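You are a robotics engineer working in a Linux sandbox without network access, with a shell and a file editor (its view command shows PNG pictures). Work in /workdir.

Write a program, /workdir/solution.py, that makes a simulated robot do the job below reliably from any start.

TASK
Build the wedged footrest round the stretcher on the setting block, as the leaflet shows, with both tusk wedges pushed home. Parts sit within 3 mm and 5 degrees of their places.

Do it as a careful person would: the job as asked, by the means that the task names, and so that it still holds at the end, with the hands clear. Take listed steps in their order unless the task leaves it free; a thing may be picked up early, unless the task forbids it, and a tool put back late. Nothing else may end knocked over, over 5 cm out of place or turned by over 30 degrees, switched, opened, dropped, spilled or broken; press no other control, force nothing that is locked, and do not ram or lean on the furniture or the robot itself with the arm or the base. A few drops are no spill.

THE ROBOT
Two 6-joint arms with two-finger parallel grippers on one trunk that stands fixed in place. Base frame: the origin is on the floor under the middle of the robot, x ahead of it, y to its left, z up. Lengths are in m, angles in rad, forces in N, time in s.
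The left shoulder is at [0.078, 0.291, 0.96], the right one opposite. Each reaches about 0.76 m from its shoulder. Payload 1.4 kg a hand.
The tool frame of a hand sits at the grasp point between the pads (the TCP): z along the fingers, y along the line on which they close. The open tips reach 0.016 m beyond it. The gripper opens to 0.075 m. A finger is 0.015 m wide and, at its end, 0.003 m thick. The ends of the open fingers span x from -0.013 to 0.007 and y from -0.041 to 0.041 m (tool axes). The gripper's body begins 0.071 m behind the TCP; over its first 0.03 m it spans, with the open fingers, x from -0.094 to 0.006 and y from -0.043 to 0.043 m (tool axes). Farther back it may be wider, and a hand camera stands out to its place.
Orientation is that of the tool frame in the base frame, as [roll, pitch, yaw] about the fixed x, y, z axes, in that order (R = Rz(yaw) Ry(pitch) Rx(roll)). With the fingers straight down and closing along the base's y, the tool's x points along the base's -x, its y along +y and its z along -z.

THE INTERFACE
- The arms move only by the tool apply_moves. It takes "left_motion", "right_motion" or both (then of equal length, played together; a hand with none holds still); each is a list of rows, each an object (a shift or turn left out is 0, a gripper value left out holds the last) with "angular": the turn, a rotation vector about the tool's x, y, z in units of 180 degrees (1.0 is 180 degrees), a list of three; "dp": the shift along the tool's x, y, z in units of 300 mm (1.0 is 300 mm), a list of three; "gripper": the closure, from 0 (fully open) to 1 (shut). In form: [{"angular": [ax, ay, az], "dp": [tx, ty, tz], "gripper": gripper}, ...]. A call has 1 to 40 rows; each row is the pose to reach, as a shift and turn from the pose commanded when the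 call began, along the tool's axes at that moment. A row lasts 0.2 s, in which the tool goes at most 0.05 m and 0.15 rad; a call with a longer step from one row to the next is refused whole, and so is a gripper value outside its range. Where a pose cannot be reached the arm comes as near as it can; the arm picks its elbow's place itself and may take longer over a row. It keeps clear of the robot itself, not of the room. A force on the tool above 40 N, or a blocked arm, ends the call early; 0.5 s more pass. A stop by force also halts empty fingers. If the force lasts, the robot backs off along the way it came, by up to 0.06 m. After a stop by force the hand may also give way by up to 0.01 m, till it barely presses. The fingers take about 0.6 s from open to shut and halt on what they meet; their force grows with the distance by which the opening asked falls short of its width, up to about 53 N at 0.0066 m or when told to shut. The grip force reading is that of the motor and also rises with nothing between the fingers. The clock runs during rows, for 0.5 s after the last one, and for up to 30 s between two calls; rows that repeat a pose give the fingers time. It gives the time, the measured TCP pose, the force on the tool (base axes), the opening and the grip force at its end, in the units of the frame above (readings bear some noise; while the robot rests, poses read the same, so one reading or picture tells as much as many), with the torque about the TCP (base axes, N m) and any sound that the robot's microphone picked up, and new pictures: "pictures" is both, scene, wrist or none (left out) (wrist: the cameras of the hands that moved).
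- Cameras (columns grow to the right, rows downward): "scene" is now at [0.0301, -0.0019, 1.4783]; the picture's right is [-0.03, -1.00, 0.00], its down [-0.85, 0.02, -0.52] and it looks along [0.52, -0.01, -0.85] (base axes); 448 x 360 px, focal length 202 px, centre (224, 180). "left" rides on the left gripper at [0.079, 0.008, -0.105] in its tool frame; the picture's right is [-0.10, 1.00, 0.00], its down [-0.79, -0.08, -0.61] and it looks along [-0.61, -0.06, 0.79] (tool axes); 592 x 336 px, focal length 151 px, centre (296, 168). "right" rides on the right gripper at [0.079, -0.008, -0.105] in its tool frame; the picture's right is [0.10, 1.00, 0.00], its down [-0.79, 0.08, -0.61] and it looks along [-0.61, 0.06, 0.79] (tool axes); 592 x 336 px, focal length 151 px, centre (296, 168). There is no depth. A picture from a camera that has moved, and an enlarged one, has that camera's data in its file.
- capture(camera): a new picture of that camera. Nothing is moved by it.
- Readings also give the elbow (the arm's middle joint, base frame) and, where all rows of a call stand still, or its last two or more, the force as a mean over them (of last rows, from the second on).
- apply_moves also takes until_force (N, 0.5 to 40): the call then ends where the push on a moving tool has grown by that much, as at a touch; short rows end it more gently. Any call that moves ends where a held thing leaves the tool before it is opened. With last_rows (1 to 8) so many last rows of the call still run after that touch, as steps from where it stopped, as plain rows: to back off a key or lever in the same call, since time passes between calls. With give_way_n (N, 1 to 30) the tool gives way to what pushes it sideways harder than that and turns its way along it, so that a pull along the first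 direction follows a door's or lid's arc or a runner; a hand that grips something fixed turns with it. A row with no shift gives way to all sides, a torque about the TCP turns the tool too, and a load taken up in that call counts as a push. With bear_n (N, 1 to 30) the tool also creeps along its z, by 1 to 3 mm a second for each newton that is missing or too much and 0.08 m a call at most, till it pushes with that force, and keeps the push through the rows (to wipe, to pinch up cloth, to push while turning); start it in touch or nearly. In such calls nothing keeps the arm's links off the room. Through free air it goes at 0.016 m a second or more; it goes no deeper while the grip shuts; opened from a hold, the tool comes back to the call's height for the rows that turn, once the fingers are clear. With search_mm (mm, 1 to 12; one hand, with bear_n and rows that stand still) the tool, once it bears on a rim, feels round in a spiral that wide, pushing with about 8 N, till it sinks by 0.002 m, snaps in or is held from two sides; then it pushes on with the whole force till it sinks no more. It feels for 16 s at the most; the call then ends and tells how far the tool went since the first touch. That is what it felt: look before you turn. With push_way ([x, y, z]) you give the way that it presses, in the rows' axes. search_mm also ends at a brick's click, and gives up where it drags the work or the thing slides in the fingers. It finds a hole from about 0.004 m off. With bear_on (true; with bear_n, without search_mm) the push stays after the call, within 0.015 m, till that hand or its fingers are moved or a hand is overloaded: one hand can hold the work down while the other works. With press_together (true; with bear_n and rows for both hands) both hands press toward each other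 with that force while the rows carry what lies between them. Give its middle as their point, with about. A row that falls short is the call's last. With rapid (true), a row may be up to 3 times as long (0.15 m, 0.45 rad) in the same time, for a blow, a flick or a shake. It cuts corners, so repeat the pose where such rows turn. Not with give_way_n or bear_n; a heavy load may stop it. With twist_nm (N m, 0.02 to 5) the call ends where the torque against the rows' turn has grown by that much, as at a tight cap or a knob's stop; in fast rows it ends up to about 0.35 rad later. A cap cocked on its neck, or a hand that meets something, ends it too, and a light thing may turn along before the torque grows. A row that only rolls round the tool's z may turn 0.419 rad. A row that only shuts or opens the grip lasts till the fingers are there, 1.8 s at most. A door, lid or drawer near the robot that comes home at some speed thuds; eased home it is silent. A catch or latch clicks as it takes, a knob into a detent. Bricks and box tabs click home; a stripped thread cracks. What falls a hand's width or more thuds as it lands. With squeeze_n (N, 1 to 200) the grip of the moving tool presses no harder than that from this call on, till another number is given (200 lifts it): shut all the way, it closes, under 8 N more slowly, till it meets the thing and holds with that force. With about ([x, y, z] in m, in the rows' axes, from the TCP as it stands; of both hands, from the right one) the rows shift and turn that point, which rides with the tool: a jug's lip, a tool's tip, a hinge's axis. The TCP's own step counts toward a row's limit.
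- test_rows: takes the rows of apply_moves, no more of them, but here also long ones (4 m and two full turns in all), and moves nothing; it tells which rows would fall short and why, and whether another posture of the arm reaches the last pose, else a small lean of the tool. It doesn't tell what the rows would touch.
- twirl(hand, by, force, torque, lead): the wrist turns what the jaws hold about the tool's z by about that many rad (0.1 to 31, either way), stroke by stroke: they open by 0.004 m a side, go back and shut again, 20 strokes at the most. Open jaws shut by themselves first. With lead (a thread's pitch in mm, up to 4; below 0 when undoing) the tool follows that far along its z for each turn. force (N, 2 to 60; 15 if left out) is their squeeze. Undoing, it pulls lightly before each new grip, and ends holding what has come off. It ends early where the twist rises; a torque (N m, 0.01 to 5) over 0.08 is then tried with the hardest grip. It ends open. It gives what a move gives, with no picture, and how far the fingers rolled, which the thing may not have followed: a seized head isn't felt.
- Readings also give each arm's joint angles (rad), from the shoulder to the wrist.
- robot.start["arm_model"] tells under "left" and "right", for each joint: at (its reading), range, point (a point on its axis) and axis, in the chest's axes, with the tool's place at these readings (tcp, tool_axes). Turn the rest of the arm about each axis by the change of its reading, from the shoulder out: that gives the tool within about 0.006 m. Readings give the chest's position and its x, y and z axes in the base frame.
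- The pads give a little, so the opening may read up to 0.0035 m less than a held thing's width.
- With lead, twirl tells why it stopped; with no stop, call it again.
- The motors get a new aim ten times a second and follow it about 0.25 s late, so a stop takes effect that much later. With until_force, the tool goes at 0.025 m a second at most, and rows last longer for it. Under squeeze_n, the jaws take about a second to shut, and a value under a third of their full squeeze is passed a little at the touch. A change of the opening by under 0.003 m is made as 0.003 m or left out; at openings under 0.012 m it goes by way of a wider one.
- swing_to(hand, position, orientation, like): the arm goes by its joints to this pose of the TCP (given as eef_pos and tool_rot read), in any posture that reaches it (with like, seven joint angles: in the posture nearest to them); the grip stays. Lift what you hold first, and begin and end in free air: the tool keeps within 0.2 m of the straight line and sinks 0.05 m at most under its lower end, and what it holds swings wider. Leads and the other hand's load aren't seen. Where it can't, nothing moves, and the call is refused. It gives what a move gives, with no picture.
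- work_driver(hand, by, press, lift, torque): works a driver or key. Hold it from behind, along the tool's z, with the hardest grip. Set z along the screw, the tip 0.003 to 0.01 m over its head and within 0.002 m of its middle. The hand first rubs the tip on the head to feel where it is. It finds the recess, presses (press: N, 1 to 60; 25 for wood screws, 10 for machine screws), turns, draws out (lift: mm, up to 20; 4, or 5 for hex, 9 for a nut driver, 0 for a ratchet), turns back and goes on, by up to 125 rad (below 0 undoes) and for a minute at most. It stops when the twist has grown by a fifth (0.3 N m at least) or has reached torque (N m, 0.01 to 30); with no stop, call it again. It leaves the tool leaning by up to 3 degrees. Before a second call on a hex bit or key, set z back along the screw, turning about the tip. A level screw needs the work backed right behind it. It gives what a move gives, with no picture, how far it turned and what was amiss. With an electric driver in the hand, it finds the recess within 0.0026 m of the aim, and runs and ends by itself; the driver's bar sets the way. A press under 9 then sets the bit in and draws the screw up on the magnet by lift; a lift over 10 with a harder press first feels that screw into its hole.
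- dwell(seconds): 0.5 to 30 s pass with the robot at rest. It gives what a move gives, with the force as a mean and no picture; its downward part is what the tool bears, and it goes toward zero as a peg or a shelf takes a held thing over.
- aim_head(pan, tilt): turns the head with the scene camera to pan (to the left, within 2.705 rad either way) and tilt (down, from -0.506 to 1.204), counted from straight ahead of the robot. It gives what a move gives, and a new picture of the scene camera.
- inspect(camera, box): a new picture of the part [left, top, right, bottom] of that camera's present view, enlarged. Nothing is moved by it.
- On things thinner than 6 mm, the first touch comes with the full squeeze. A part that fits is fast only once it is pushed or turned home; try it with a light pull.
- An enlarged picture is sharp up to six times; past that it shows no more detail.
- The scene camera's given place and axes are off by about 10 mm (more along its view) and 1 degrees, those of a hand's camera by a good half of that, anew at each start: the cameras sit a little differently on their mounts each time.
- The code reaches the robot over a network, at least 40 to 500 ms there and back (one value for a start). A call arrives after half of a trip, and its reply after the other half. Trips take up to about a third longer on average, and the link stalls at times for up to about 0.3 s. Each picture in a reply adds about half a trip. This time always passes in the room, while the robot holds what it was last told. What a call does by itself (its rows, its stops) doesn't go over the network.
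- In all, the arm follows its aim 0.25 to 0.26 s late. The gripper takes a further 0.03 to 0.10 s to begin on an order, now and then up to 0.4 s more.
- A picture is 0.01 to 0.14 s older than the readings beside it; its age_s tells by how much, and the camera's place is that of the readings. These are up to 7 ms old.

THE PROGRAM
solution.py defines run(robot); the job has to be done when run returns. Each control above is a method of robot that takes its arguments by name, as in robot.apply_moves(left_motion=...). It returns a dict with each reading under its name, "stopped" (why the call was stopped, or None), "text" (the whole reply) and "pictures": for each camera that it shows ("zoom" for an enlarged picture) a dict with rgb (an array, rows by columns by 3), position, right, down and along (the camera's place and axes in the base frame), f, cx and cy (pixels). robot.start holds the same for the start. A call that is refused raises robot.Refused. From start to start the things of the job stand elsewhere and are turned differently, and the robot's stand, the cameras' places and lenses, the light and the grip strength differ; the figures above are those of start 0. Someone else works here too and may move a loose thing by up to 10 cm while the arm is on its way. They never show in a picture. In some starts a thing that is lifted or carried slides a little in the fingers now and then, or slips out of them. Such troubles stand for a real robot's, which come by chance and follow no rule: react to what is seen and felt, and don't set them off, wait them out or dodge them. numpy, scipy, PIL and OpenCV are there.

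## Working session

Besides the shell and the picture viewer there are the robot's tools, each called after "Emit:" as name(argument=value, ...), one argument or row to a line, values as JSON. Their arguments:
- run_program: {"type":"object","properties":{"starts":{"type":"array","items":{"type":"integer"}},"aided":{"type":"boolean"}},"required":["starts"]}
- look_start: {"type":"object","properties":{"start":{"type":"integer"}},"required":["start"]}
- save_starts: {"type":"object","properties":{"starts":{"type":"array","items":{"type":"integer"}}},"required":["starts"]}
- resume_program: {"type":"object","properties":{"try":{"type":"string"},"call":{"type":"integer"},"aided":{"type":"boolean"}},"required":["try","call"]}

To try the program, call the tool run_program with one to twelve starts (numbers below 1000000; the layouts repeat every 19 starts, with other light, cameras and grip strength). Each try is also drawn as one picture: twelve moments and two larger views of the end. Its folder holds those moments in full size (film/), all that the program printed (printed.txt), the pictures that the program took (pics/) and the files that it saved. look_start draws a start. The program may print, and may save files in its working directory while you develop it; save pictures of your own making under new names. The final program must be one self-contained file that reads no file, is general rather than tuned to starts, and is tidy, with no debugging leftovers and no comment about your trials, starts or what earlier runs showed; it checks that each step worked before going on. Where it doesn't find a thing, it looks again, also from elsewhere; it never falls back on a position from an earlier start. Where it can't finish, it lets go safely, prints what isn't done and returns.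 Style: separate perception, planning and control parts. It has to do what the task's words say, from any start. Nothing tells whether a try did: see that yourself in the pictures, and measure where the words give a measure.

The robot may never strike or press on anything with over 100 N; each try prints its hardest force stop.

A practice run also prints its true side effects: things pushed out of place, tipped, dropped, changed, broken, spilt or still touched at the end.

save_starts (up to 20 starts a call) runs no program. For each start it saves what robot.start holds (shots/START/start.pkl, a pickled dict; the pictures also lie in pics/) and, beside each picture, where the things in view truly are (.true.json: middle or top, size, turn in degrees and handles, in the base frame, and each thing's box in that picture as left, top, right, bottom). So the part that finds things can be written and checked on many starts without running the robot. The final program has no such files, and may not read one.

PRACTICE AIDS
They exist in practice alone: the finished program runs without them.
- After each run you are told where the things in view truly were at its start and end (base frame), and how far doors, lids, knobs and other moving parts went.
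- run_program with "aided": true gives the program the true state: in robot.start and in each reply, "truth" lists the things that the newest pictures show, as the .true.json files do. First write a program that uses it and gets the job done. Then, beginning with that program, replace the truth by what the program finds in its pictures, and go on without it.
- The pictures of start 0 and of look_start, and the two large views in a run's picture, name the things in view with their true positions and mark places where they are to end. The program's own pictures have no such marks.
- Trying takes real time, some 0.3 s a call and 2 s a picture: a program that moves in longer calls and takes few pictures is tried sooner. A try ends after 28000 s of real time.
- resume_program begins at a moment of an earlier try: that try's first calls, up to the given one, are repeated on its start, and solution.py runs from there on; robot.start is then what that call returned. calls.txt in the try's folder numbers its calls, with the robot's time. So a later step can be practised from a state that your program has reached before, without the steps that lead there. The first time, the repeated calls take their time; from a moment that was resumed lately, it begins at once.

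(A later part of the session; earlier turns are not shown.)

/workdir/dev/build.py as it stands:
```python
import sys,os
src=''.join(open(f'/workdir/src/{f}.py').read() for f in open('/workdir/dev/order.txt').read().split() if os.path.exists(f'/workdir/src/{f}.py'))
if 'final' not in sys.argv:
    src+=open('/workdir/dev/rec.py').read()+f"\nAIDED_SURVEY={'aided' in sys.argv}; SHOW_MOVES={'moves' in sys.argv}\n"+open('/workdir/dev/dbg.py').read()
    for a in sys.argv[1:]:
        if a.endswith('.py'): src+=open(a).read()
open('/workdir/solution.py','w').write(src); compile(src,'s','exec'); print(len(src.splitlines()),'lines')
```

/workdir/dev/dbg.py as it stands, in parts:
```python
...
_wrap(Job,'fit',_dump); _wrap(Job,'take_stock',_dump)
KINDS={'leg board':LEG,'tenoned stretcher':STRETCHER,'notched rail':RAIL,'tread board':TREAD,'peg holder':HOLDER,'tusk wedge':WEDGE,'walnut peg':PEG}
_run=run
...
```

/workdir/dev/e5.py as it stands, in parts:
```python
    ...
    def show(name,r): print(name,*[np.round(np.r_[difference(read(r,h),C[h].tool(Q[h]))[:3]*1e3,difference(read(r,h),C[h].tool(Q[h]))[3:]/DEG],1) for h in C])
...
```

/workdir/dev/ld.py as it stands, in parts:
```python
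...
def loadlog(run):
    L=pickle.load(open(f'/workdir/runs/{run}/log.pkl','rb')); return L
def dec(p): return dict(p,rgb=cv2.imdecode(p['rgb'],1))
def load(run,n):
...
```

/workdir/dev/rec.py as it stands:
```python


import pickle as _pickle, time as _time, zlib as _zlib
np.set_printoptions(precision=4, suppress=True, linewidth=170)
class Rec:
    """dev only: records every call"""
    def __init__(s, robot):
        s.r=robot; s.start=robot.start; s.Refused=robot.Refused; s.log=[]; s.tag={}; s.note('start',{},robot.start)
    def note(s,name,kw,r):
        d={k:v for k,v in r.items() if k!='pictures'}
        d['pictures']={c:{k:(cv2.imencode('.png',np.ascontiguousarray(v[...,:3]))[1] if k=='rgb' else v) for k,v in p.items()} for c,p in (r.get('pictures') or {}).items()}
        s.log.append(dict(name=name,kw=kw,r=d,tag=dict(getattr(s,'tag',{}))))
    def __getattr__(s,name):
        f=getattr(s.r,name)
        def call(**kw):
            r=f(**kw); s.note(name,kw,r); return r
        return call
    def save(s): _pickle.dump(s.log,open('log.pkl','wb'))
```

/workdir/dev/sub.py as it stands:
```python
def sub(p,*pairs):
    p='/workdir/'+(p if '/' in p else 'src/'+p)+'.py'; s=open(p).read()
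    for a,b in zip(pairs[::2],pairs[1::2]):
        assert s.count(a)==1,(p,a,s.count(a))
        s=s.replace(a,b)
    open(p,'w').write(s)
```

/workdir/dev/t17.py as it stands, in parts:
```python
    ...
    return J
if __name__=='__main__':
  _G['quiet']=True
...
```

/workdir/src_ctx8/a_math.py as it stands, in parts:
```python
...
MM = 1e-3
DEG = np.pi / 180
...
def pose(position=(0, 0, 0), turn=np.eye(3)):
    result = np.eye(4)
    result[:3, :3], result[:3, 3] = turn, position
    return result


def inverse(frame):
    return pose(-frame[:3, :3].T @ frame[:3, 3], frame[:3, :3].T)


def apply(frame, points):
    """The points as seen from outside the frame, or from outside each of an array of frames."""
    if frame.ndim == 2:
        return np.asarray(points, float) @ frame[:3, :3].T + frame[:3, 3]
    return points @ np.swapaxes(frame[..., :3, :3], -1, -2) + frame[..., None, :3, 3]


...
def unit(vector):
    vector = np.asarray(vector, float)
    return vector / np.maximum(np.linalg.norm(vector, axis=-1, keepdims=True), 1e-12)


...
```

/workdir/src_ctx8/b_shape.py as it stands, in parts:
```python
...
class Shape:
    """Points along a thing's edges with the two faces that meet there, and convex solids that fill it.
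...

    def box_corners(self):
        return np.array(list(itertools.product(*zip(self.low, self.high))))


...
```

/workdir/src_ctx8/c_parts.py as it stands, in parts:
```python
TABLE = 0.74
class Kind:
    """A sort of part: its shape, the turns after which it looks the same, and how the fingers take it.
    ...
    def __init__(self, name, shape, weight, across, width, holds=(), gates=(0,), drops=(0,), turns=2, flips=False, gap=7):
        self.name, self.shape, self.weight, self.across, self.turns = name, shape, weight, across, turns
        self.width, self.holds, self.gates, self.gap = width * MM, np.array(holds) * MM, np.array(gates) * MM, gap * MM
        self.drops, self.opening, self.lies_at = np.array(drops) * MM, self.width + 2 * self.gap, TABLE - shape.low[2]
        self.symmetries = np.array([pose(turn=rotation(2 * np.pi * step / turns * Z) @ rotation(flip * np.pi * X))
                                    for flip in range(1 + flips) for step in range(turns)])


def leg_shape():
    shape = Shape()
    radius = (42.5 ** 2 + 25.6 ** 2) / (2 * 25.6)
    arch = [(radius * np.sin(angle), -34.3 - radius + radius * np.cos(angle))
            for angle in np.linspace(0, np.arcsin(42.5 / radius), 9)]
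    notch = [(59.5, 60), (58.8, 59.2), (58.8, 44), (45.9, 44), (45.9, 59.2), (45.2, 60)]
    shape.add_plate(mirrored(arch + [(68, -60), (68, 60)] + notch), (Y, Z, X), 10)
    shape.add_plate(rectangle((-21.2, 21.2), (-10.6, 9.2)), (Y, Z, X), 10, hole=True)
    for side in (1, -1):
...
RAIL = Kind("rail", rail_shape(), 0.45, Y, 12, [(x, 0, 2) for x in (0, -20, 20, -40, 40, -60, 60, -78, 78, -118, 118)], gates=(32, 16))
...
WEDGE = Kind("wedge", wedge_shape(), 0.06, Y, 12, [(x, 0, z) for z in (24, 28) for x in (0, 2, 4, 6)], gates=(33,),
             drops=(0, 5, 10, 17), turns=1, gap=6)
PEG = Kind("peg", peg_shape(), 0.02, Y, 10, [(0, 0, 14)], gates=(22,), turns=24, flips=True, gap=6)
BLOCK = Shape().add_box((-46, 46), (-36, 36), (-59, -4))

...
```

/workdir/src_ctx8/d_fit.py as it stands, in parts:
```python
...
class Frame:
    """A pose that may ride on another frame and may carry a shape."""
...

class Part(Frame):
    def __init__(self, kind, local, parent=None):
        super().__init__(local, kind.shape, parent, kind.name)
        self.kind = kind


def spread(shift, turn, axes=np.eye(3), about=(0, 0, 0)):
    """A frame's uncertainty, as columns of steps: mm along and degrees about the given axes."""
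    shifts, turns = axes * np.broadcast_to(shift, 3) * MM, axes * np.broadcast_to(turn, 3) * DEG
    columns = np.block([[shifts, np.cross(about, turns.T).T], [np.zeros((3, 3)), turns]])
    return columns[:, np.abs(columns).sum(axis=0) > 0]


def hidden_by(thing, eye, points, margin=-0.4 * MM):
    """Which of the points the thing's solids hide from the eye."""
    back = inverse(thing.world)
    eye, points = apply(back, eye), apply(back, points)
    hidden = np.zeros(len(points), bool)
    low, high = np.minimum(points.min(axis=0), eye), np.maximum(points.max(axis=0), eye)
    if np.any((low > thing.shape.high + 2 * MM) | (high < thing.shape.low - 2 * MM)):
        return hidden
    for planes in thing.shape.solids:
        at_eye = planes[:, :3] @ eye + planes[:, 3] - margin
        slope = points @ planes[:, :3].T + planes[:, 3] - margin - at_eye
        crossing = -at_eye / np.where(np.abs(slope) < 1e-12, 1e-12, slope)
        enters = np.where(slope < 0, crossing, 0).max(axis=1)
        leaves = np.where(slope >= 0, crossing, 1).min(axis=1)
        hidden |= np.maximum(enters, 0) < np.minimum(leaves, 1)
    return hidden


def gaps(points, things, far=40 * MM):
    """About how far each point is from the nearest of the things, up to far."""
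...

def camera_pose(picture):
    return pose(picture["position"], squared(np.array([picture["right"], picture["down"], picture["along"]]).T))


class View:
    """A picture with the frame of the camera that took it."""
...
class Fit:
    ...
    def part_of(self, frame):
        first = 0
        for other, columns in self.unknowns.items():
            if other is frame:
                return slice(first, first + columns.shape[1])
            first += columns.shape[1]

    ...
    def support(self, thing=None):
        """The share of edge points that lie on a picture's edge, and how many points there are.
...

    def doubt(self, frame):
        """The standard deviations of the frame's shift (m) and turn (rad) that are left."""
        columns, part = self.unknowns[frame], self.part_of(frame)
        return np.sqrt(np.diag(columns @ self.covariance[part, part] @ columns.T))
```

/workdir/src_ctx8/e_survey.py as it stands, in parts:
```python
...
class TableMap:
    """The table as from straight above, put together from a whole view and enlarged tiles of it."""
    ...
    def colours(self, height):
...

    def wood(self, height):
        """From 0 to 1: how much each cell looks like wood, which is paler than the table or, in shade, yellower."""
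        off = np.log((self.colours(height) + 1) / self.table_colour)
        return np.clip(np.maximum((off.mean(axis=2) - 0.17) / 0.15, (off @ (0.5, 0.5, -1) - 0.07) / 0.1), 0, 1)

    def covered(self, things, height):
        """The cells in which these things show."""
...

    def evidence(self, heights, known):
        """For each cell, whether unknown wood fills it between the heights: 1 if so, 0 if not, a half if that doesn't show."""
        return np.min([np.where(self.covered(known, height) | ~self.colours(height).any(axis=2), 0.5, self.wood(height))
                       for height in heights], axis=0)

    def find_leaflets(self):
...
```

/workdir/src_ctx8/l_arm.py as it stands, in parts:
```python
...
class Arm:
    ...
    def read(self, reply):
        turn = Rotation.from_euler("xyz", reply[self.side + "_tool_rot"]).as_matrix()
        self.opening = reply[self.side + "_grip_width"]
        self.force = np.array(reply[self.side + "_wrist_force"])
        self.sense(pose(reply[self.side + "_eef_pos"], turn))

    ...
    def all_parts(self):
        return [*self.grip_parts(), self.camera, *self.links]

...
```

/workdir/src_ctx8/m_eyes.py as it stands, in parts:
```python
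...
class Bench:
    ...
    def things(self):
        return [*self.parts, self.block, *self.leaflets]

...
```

View /workdir/v/a.png

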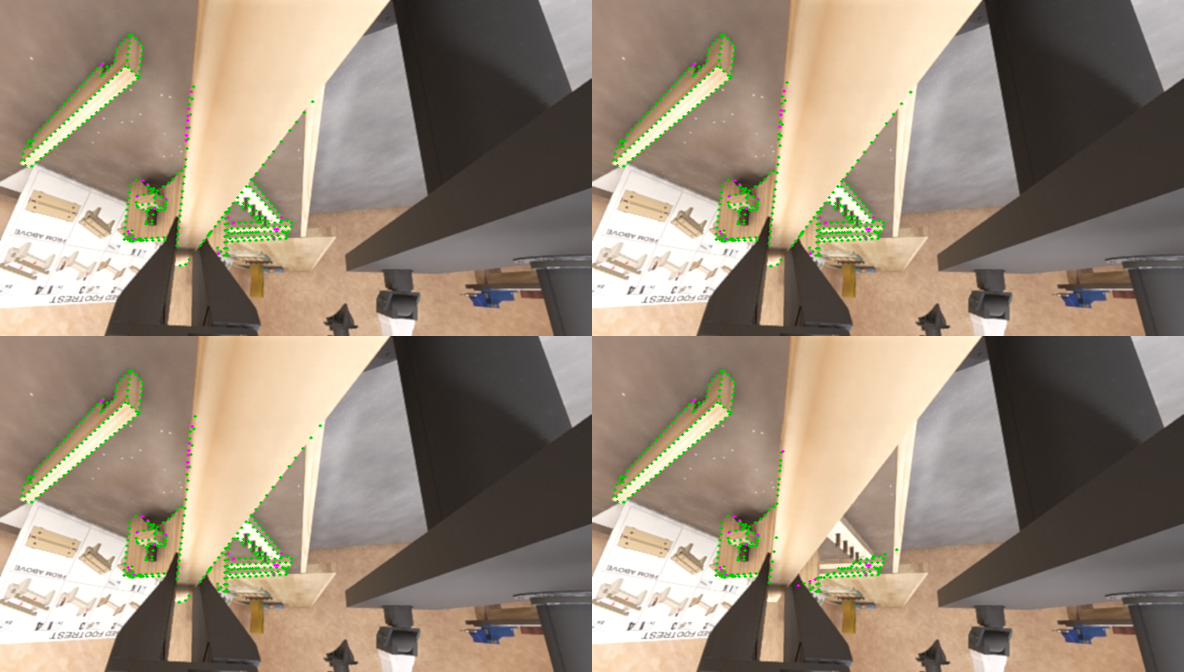

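```bash
cd /workdir; grep -v '  move' runs/027_start121/dbg.txt | sed -n '7,60p' | grep -v 'opening' | cut -c1-220; grep -E 'FITTED|plan' runs/027_start11[689]/dbg.txt | grep wedge | cut -c1-200
```

```text
[24] look r hand[-2.4  0.5 -1.4  0.  -0.7  0.4] str:0.99/61 peg:1.00/72 leg:0.97/132 rai:0.94/54 tre:1.00/57 leg:0.93/51 rai:0.99/50 tre:0.93/38 wed:0.95/14 wed:1.00/7 |   (0.9s)
[25] found s(498,4,-90) p(359,-106,-101) l(451,236,82) r(443,-272,-0) t(414,351,20) l(552,-207,82) r(515,-405,47) t(526,117,5)
[25] >> shift leg 
[27] look l hand[0.3 2.4 0.7 0.1 0.1 0.1] str:1.00/152 peg:1.00/46 leg:1.00/179 tre:1.00/131 leg:1.00/24 tre:0.95/128 wed:1.00/5 |   (0.9s)
[29] look l hand[-0.3 -0.8  0.1 -0.1  0.  -0.1] str:0.98/159 peg:0.97/47 leg:1.00/185 tre:1.00/128 leg:0.97/36 tre:1.00/127 wed:0.80/5 |   (0.8s)
[37] look l hand[ 0.1 -0.3 -0.1 -0.1  0.  -0.1] str:1.00/145 peg:1.00/72 leg:0.97/184 rai:0.93/9 tre:0.98/96 leg:0.98/123 rai:0.50/2 tre:1.00/109 peg:1.00/7 wed:0.89/35 |   (0.8s)
[37] >> deliver 
[37] >> stand left 
[39] look l hand[-0.5 -1.1 -0.4 -0.1  0.1 -0.1] str:0.98/127 leg:0.98/185 tre:0.97/114 tre:0.99/132 |   (1.2s)
[41] look l hand[-0.1  0.   0.2 -0.1 -0.1 -0. ] str:0.96/135 leg:0.97/186 tre:0.94/134 tre:1.00/156 |   (0.9s)
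[53] look l hand[ 0.3  1.  -0.3  0.  -0.1  0.1] str:0.96/132 leg:1.00/183 tre:1.00/147 tre:1.00/170 |   (0.7s)
[53] >> shift tread 
[53] >> shift tread 
Trouble: the tread can't be got out of the way
[53] >> take_stock
[53] >> retire left
[54] >> retire right
[63] map None
[63] found s(499,5,-90) p(358,-106,-101) l(451,261,112) r(442,-271,-0) t(414,350,20) l(552,-207,82) r(515,-405,47) t(526,117,5)
[63] >> shift tread 
[65] look l hand[ 1.   0.5  0.6  0.  -0.1  0.1] str:1.00/77 leg:1.00/47 tre:1.00/61 |   (0.9s)
[67] look l hand[-0.5  0.  -1.4 -0.  -0.1 -0. ] str:0.92/215 leg:1.00/22 tre:0.92/24 |   (0.9s)
[75] look l hand[-0.2 -0.3 -0.5 -0.   0.  -0.1] str:0.98/32 leg:0.97/71 tre:1.00/10 tre:0.96/78 |   (1.0s)
[75] >> deliver 
[75] >> stand left 
[77] look l hand[-0.4 -0.1 -0.7 -0.1 -0.1  0. ] tre:1.00/48 tre:0.96/79 |   (1.3s)
[79] look l hand[ 0.3 -0.3  0.7 -0.3 -0.2  0. ] tre:1.00/114 tre:1.00/78 |   (0.8s)
[86] look l hand[ 0.1  0.8 -0.5  0.1  0.1 -0. ] tre:1.00/23 tre:1.00/86 |   (1.7s)
[86] plan leg [450. 262. 800.] ('left', array([ 0.,  1., 46.]), 'tilt', 10, 'yaw', 22, 0, 'lean', 0, 1, 'drop', 0) (0.1s)
[88] look l hand[-0.5  0.3 -0.8  0.   0.   0. ] str:0.96/129 leg:0.98/180 tre:1.00/148 tre:1.00/70 |   (0.7s)
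[90] look l hand[ 0.3  0.   0.6 -0.  -0.1  0. ] str:0.98/132 leg:1.00/183 tre:1.00/146 tre:1.00/61 |   (0.6s)
[97] look l hand[ 0.3 -0.7 -0.1 -0.1 -0.  -0.1] str:0.98/127 leg:0.95/176 tre:0.97/110 tre:0.95/62 |   (1.0s)
[97] >> thread_leg left 
[97] >> stand left  stretcher
[99] look l hand[ 1.1  1.   0.6  0.1 -0.1  0.2] str:0.98/167 peg:1.00/11 leg:0.99/175 rai:0.97/49 leg:0.98/236 rai:0.96/17 tre:1.00/77 |   (1.4s)
[102] look l hand[-0.3  0.4 -0.2  0.1  0.   0. ] str:0.99/433 peg:1.00/72 leg:0.95/323 rai:0.95/16 leg:0.97/188 rai:0.78/8 tre:0.98/91 peg:1.00/7 wed:1.00/20 |   (3.1s)
[107] look l hand[-0.1  0.3 -0.3  0.1  0.  -0. ] str:1.00/453 peg:1.00/95 leg:0.96/315 rai:0.95/13 leg:0.97/169 rai:0.92/11 tre:1.00/75 peg:1.00/8 peg:1.00/7 wed:1.00/20 | rai[ 1.3  0.6  0.   0.   0.  -0.2]  (1.9s)
[112] look l hand[-0.4  0.1 -0.3  0.   0.   0. ] str:1.00/429 peg:1.00/78 leg:0.98/307 rai:0.90/15 leg:0.97/178 rai:0.87/11 tre:0.90/72 peg:1.00/9 wed:0.93/21 | str[ 0.1 -1.3  0.   0.   0.  -0.1]  (2.0s)
[112] plan leg [ 552. -209.  800.] ('right', array([ 0.,  3., 46.]), 'tilt', 20, 'yaw', -8, 0, 'lean', 0, 1, 'drop', 0) (0.0s)
[114] look r hand[-1.4 -1.1 -1.3  0.1 -0.3  0. ] str:1.00/105 leg:1.00/6 rai:0.99/54 leg:0.97/119 rai:0.96/118 | leg[ 0.9  2.8  0.   0.   0.  -0.3]  (1.0s)
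[116] look r hand[-0.4 -0.3  0.1 -0.  -0.3  0. ] str:0.91/152 rai:1.00/87 leg:0.97/186 rai:1.00/113 |   (0.9s)
[122] look r hand[ 0.4  0.1 -0.1  0.   0.  -0. ] str:1.00/99 rai:0.99/64 leg:0.94/177 rai:1.00/119 | leg[ 0.9 -0.1  3.5  0.6 -0.5  0.6]  (1.0s)
[122] >> thread_leg right 
[122] >> stand right  stretcher
[124] look r hand[ 0.3 -0.7 -0.6 -0.1  0.1 -0.1] str:0.97/147 leg:0.98/131 rai:0.98/89 tre:1.00/3 leg:0.92/178 rai:1.00/46 |   (1.1s)
[127] look r hand[-0.3 -0.7 -0.2  0.1 -0.1 -0.1] str:0.99/386 peg:1.00/65 leg:0.97/234 rai:1.00/95 leg:0.94/326 rai:0.98/34 peg:1.00/9 wed:1.00/20 |   (2.1s)
[136] look r hand[-0.2  1.   0.   0.1 -0.1  0. ] str:0.99/406 peg:1.00/93 leg:0.97/240 rai:0.99/85 leg:0.95/317 rai:1.00/30 peg:1.00/9 peg:1.00/9 wed:1.00/20 |   (2.0s)
[141] look r hand[-0.2  0.6 -0.4  0.1 -0.   0.1] str:0.99/372 peg:0.96/75 leg:0.97/252 rai:0.97/60 leg:0.97/303 rai:1.00/17 peg:1.00/9 wed:1.00/22 |   (2.0s)
runs/027_start116/dbg.txt:[126] plan wedge [292. 207. 777.] ('left', array([ 5.,  0., 36.]), 'tilt', 10, 'yaw', -91, -91, 'lean', 0, 1, 'drop', 0) (0.2s)
runs/027_start116/dbg.txt:[165] FITTED wedge 1 0 [ 0.4  0.1 -0.4] 0.7 505s [[402, -18, 805, -90.0, 0], [292, -23, 777, -90.0, 0]]
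runs/027_start116/dbg.txt:[165] plan wedge [288. -17. 777.] ('left', array([ 4.,  0., 32.]), 'tilt', 0, 'yaw', -92, 89, 'lean', 0, 1, 'drop', 0) (0.1s)
runs/027_start116/dbg.txt:[199] FITTED wedge -1 0 [-0.   0.1  0.2] 0.5 579s [[402, -19, 805, -90.0, 0], [401, 217, 805, 90.0, 0]]
runs/027_start118/dbg.txt:[130] plan wedge [386. 210. 777.] ('right', array([10., -0., 29.]), 'tilt', 50, 'yaw', 87, 90, 'lean', 0, 1, 'drop', 0) (0.5s)
runs/027_start118/dbg.txt:[207] FITTED wedge 1 0 [-0.6  0.7 -1.3] 1.1 571s [[501, -15, 805, -90.0, 1], [374, -13, 777, -95.0, 0]]
runs/027_start118/dbg.txt:[207] plan wedge [367. -14. 777.] ('left', array([ 4.,  0., 32.]), 'tilt', -1, 'yaw', -94, 90, 'lean', 0, 1, 'drop', 0) (0.1s)
runs/027_start118/dbg.txt:[247] FITTED wedge -1 0 [-0.1  0.   0.2] 0.4 659s [[501, -15, 805, -90.0, 1], [502, 221, 805, 90.0, 0]]
runs/027_start119/dbg.txt:[104] plan wedge [271.  78. 777.] ('right', array([10., -0., 29.]), 'tilt', 50, 'yaw', 102, 89, 'lean', 0, 1, 'drop', 0) (0.7s)
runs/027_start119/dbg.txt:[179] FITTED wedge 1 0 [-0.4  0.4 -0.9] 1.2 494s [[451, -67, 805, -90.0, 1], [313, -131, 777, -76.0, 0]]
runs/027_start119/dbg.txt:[210] plan wedge [269.  76. 777.] ('left', array([ 4.,  0., 32.]), 'tilt', 0, 'yaw', -77, 89, 'lean', 0, 1, 'drop', 0) (56.4s)
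runs/027_start119/dbg.txt:[245] FITTED wedge -1 0 [ 0.2  0.3 -0.3] 0.9 626s [[451, -67, 805, -90.0, 1], [452, 168, 805, 90.0, 0]]
```

```bash
cd /workdir; ls runs/026_start*/map_*; for r in 95 99 105 108; do grep '^\[(' runs/026_start$r/dbg.txt | tail -n1 | sed 's/peg holder/holder/; s/ board//g; s/notched //g; s/tusk //g; s/walnut //g; s/tenoned //' | cut -c1-700; done
cat > dev/t36.py <<'E'
exec(open('/workdir/dev/ld.py').read())
ims=[]
for r in (95,99,105,108):
    L=loadlog(f'026_start{r}'); z=[l for l in L if l['name']=='inspect' and l['kw']['camera']=='scene'][-9:]
    ims.append(np.hstack([dec(z[k]['r']['pictures']['zoom'])['rgb'][...,::-1] for k in (3,2,1)]))
cv2.imwrite('/workdir/v/a.png',np.vstack(ims)); print(ims[0].shape)
E
python3 dev/t36.py
```

```text
runs/026_start105/map_0015.jpg
runs/026_start105/map_0145.jpg
runs/026_start108/map_0015.jpg
runs/026_start108/map_0142.jpg
runs/026_start95/map_0015.jpg
runs/026_start95/map_0145.jpg
runs/026_start99/map_0015.jpg
runs/026_start99/map_0144.jpg
[('leg', [0.514, 0.184, 0.8], -88.0, 0), ('wedge', [0.493, 0.047, 0.748], -80.0, 90), ('rail', [0.528, -0.324, 0.746], -23.0, 90), ('tread', [0.503, 0.277, 0.749], -5.0, 0), ('leg', [0.558, -0.209, 0.75], -88.0, 90), ('wedge', [0.573, -0.135, 0.748], 26.0, 90), ('rail', [0.498, -0.422, 0.756], 147.0, 0), ('tread', [0.491, 0.414, 0.749], -4.0, 0), ('peg', [0.399, -0.015, 0.766], -80.0, 0), ('peg', [0.406, -0.058, 0.766], -80.0, 0), ('peg', [0.414, -0.102, 0.766], -80.0, 0), ('peg', [0.429, -0.14, 0.778], -78.0, 0)]
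[('leg', [0.421, 0.307, 0.8], -105.0, 0), ('wedge', [0.39, 0.212, 0.781], -99.0, 18), ('rail', [0.459, -0.178, 0.756], -179.0, 0), ('tread', [0.421, 0.393, 0.749], -8.0, 0), ('leg', [0.568, -0.085, 0.8], -66.0, 0), ('wedge', [0.424, 0.077, 0.755], 165.0, 102), ('rail', [0.464, -0.338, 0.756], -171.0, 0), ('tread', [0.437, 0.497, 0.749], 179.0, 0), ('peg', [0.391, 0.169, 0.766], -99.0, 0), ('peg', [0.43, 0.237, 0.745], -176.0, 90), ('peg', [0.363, 0.085, 0.763], -99.0, 90), ('peg', [0.371, 0.039, 0.766], -99.0, 0)]
[('leg', [0.444, 0.198, 0.8], -90.0, 0), ('wedge', [0.427, 0.089, 0.746], -69.0, 90), ('rail', [0.415, -0.247, 0.746], 3.0, 90), ('tread', [0.376, 0.279, 0.749], -2.0, 0), ('leg', [0.495, -0.197, 0.8], -94.0, 0), ('wedge', [0.28, -0.077, 0.777], -117.0, 0), ('rail', [0.527, -0.415, 0.756], 156.0, 0), ('tread', [0.443, 0.405, 0.749], -11.0, 0), ('peg', [0.364, 0.084, 0.766], -106.0, 0), ('peg', [0.343, 0.045, 0.766], -117.0, 0), ('peg', [0.503, -0.111, 0.745], 157.0, 90), ('peg', [0.303, -0.033, 0.766], -117.0, 0)]
[('leg', [0.432, 0.251, 0.8], -77.0, 0), ('wedge', [0.44, 0.194, 0.744], 66.0, 84), ('rail', [0.407, -0.04, 0.771], 76.0, 79), ('tread', [0.446, 0.322, 0.749], 0.0, 0), ('leg', [0.497, -0.225, 0.75], -138.0, 90), ('wedge', [0.379, -0.043, 0.766], 46.0, 90), ('rail', [0.494, -0.321, 0.756], 179.0, 0), ('tread', [0.453, 0.441, 0.749], -9.0, 0), ('peg', [0.348, 0.097, 0.766], -70.0, 0), ('peg', [0.363, 0.056, 0.766], -81.0, 0), ('peg', [0.297, -0.071, 0.745], 143.0, 90), ('peg', [0.375, -0.022, 0.763], -123.0, 90)]
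(360, 1344, 3)
```

View /workdir/v/a.png

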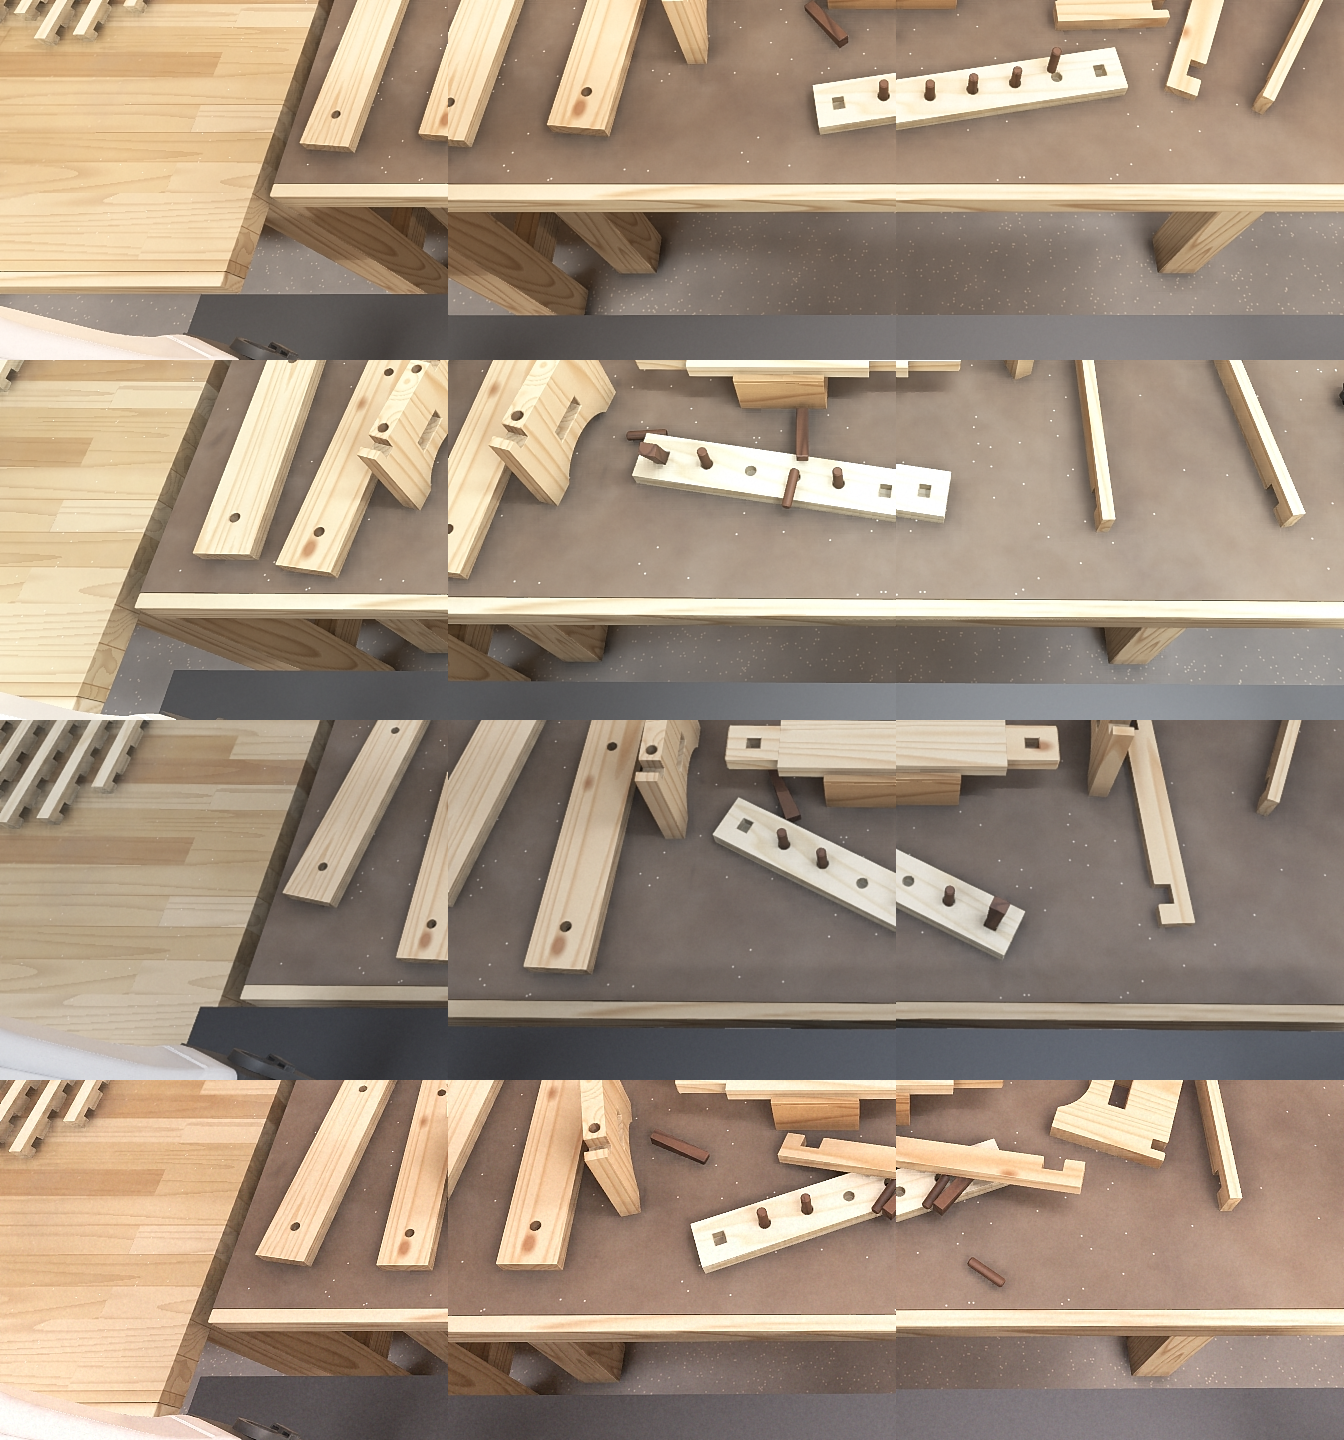

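```bash
cd /workdir; cat dev/sub.py; cat > /tmp/e1.py <<'E'
exec(open('dev/sub.py').read())
sub('b_shape','''    def box_corners(self):''','''    def turned(self, axes):
        """The same shape in other axes, given as columns."""
        shape = Shape()
        shape.samples = np.c_[(self.samples[:, :12].reshape(-1, 4, 3) @ axes).reshape(-1, 12), self.samples[:, 12]]
        shape.solids, shape.skin = [np.c_[planes[:, :3] @ axes, planes[:, 3]] for planes in self.solids], self.skin @ axes
        shape.low, shape.high = shape.skin.min(axis=0), shape.skin.max(axis=0)
        return shape

    def box_corners(self):''')
sub('c_parts','''                                    for flip in range(1 + flips) for step in range(turns)])
''','''                                    for flip in range(1 + flips) for step in range(turns)])
        self.proper, self.axes, self.fallen = self, np.eye(4), []

    def may_fall(self, up, across, width, holds):
        """Add a way in which it may come to lie, as a kind of its own with axes of its own."""
        axes = np.array([np.cross(unit(across), unit(up)), unit(across), unit(up)]).T
        holds = [hold @ axes + rise * Z for rise in (0, 2) for hold in np.array(holds)]
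        kind = Kind(self.name, self.shape.turned(axes), self.weight, Y, width, holds, turns=1, gap=6)
        kind.proper, kind.axes = self, pose(turn=axes)
        self.fallen.append(kind)
''','''BLOCK = Shape()''','''LEG.may_fall(X, Z, 25, [(1, y, -23) for y in (7, -7)])
RAIL.may_fall(Y, Z, 32, [(x, 3.5, 0) for x in (60, -60, 78, -78, 40, -40)])
RAIL.may_fall(-Z, Y, 12, [(x, 0, -2) for x in (60, -60, 78, -78, 40, -40)])
PEG.may_fall(X, Y, 10, [(4.5, 0, z) for z in (-13, 13)])
WEDGE.may_fall(X, Y, 12, [(1.5, 0, -20)])
WEDGE.may_fall((-64, 0, 7), Y, 12, [(-7.3, 0, -20)])
WEDGE.may_fall(Y, (64, 0, -3.5), 11, [(-2.8, 3.5, -20)])
WEDGE.may_fall(-Y, (64, 0, -3.5), 11, [(-2.8, -3.5, -20)])
BLOCK = Shape()''')
sub('d_fit','''class Part(Frame):
    def __init__(self, kind, local, parent=None):
        super().__init__(local, kind.shape, parent, kind.name)
        self.kind = kind
''','''class Part(Frame):
    """It is doubted if it may not be where it is thought to be, and tumbled if it rests in no orderly way."""

    def __init__(self, kind, local, parent=None):
        super().__init__(local, kind.shape, parent, kind.name)
        self.kind, self.doubted, self.tumbled = kind, False, False

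    def become(self, kind):
        """Take on the axes of another way to lie, staying where it is."""
        self.local = self.local @ inverse(self.kind.axes) @ kind.axes
        self.kind, self.shape = kind, kind.shape

    def is_near(self, place, tolerance):
        corners = self.shape.box_corners()
        offsets = apply(place @ self.kind.symmetries, corners) - apply(self.world, corners)
        return np.linalg.norm(offsets, axis=2).max(axis=1).min() < tolerance
''','''def hidden_by(''','''def any_way(part, shift):
    """The spread of a part that may be off in every way, by so many mm at its ends. A peg's spin doesn't show."""
    half = (part.shape.high - part.shape.low) / 2
    turns = np.minimum(shift * MM / np.sqrt(half @ half - half ** 2) / DEG, 2 * shift)
    return spread(shift, turns * (1 - np.abs(part.kind.axes[2, :3]) * (part.kind.proper is PEG)), part.local[:3, :3])


def hidden_by(''','''def camera_pose(picture):''','''def free_fall(points, things, way=-Z):
    """The shift along the way after which the points first meet the table or one of the things."""
    shifts = np.outer(np.arange(0, 0.4, 1.5 * MM), way)
    points = points + shifts[:, None]
    return shifts[np.argmax(np.minimum(gaps(points, things, 2 * MM), points[..., 2] - TABLE).min(axis=1) < 0)]


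def camera_pose(picture):''','''    def doubt(self, frame):
        """The standard deviations of the frame's shift (m) and turn (rad) that are left."""
        columns, part = self.unknowns[frame], self.part_of(frame)
        return np.sqrt(np.diag(columns @ self.covariance[part, part] @ columns.T))
''','''    def merit(self, thing=None):
        """About how many more edge points lie on a picture's edge than don't."""
        share, points = self.support(thing)
        return (2 * share - 1) * points
''')
sub('e_survey','''    def wood(self, height):
        """From 0 to 1: how much each cell looks like wood, which is paler than the table or, in shade, yellower."""
        off = np.log((self.colours(height) + 1) / self.table_colour)
''','''    def wood(self, height, walnut=False):
        """From 0 to 1: how much each cell looks like wood.

        Pine is paler than the table or, in shade, yellower. Walnut is redder, and no paler.
        """
        off = np.log((self.colours(height) + 1) / self.table_colour)
        if walnut:
            return np.clip(np.minimum((off @ (1, -2, 1) - 0.04) / 0.07, (0.3 - off.mean(axis=2)) / 0.2), 0, 1)
''','''    def evidence(self, heights, known):
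        """For each cell, whether unknown wood fills it between the heights: 1 if so, 0 if not, a half if that doesn't show."""
        return np.min([np.where(self.covered(known, height) | ~self.colours(height).any(axis=2), 0.5, self.wood(height))
                       for height in heights], axis=0)
''','''    def evidence(self, heights, known, walnut):
        """For each cell, whether unknown wood fills it between the heights: 1 if so, 0 if not, a half if that doesn't show."""
        return np.min([np.where(self.covered(known, height) | ~self.colours(height).any(axis=2), 0.5 - 0.4 * walnut,
                                self.wood(height, walnut)) for height in heights], axis=0)
''')
E
python3 /tmp/e1.py; grep -n "doubt(" src/*.py dev/dbg.py
cat > dev/t37.py <<'E'
exec(open('/workdir/dev/ld.py').read())
def lastmap(run):
    J=load(run,10**6); L=J.L; z=[l for l in L if l['name']=='inspect' and l['kw']['camera']=='scene'][-9:]
    scr=[Frame(f.world,f.shape) for a in J.rig.arms for f in a.all_parts()]
    V=[View(dec(l['r']['pictures']['zoom']),J.eyes.head,scr) for l in z]
    J.bench.table=TableMap(V[-1],V[:-1]); return J
if __name__=='__main__':
    ims=[]
    for r in (95,99,105,108):
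        T=lastmap(f'026_start{r}').bench.table
        ims.append(np.hstack([np.clip(T.colours(TABLE+0.008)[...,::-1],0,255),np.repeat(255*(T.wood(TABLE+0.008,True)*T.top)[...,None],3,2)])[::-1,::-1][60:250].astype(np.uint8))
    cv2.imwrite('/workdir/v/a.png',cv2.resize(np.vstack(ims),None,fx=1.4,fy=1.4))
E
python3 dev/build.py moves; python3 dev/t37.py
```

```text
def sub(p,*pairs):
    p='/workdir/'+(p if '/' in p else 'src/'+p)+'.py'; s=open(p).read()
    for a,b in zip(pairs[::2],pairs[1::2]):
        assert s.count(a)==1,(p,a,s.count(a))
        s=s.replace(a,b)
    open(p,'w').write(s)
2422 lines
```

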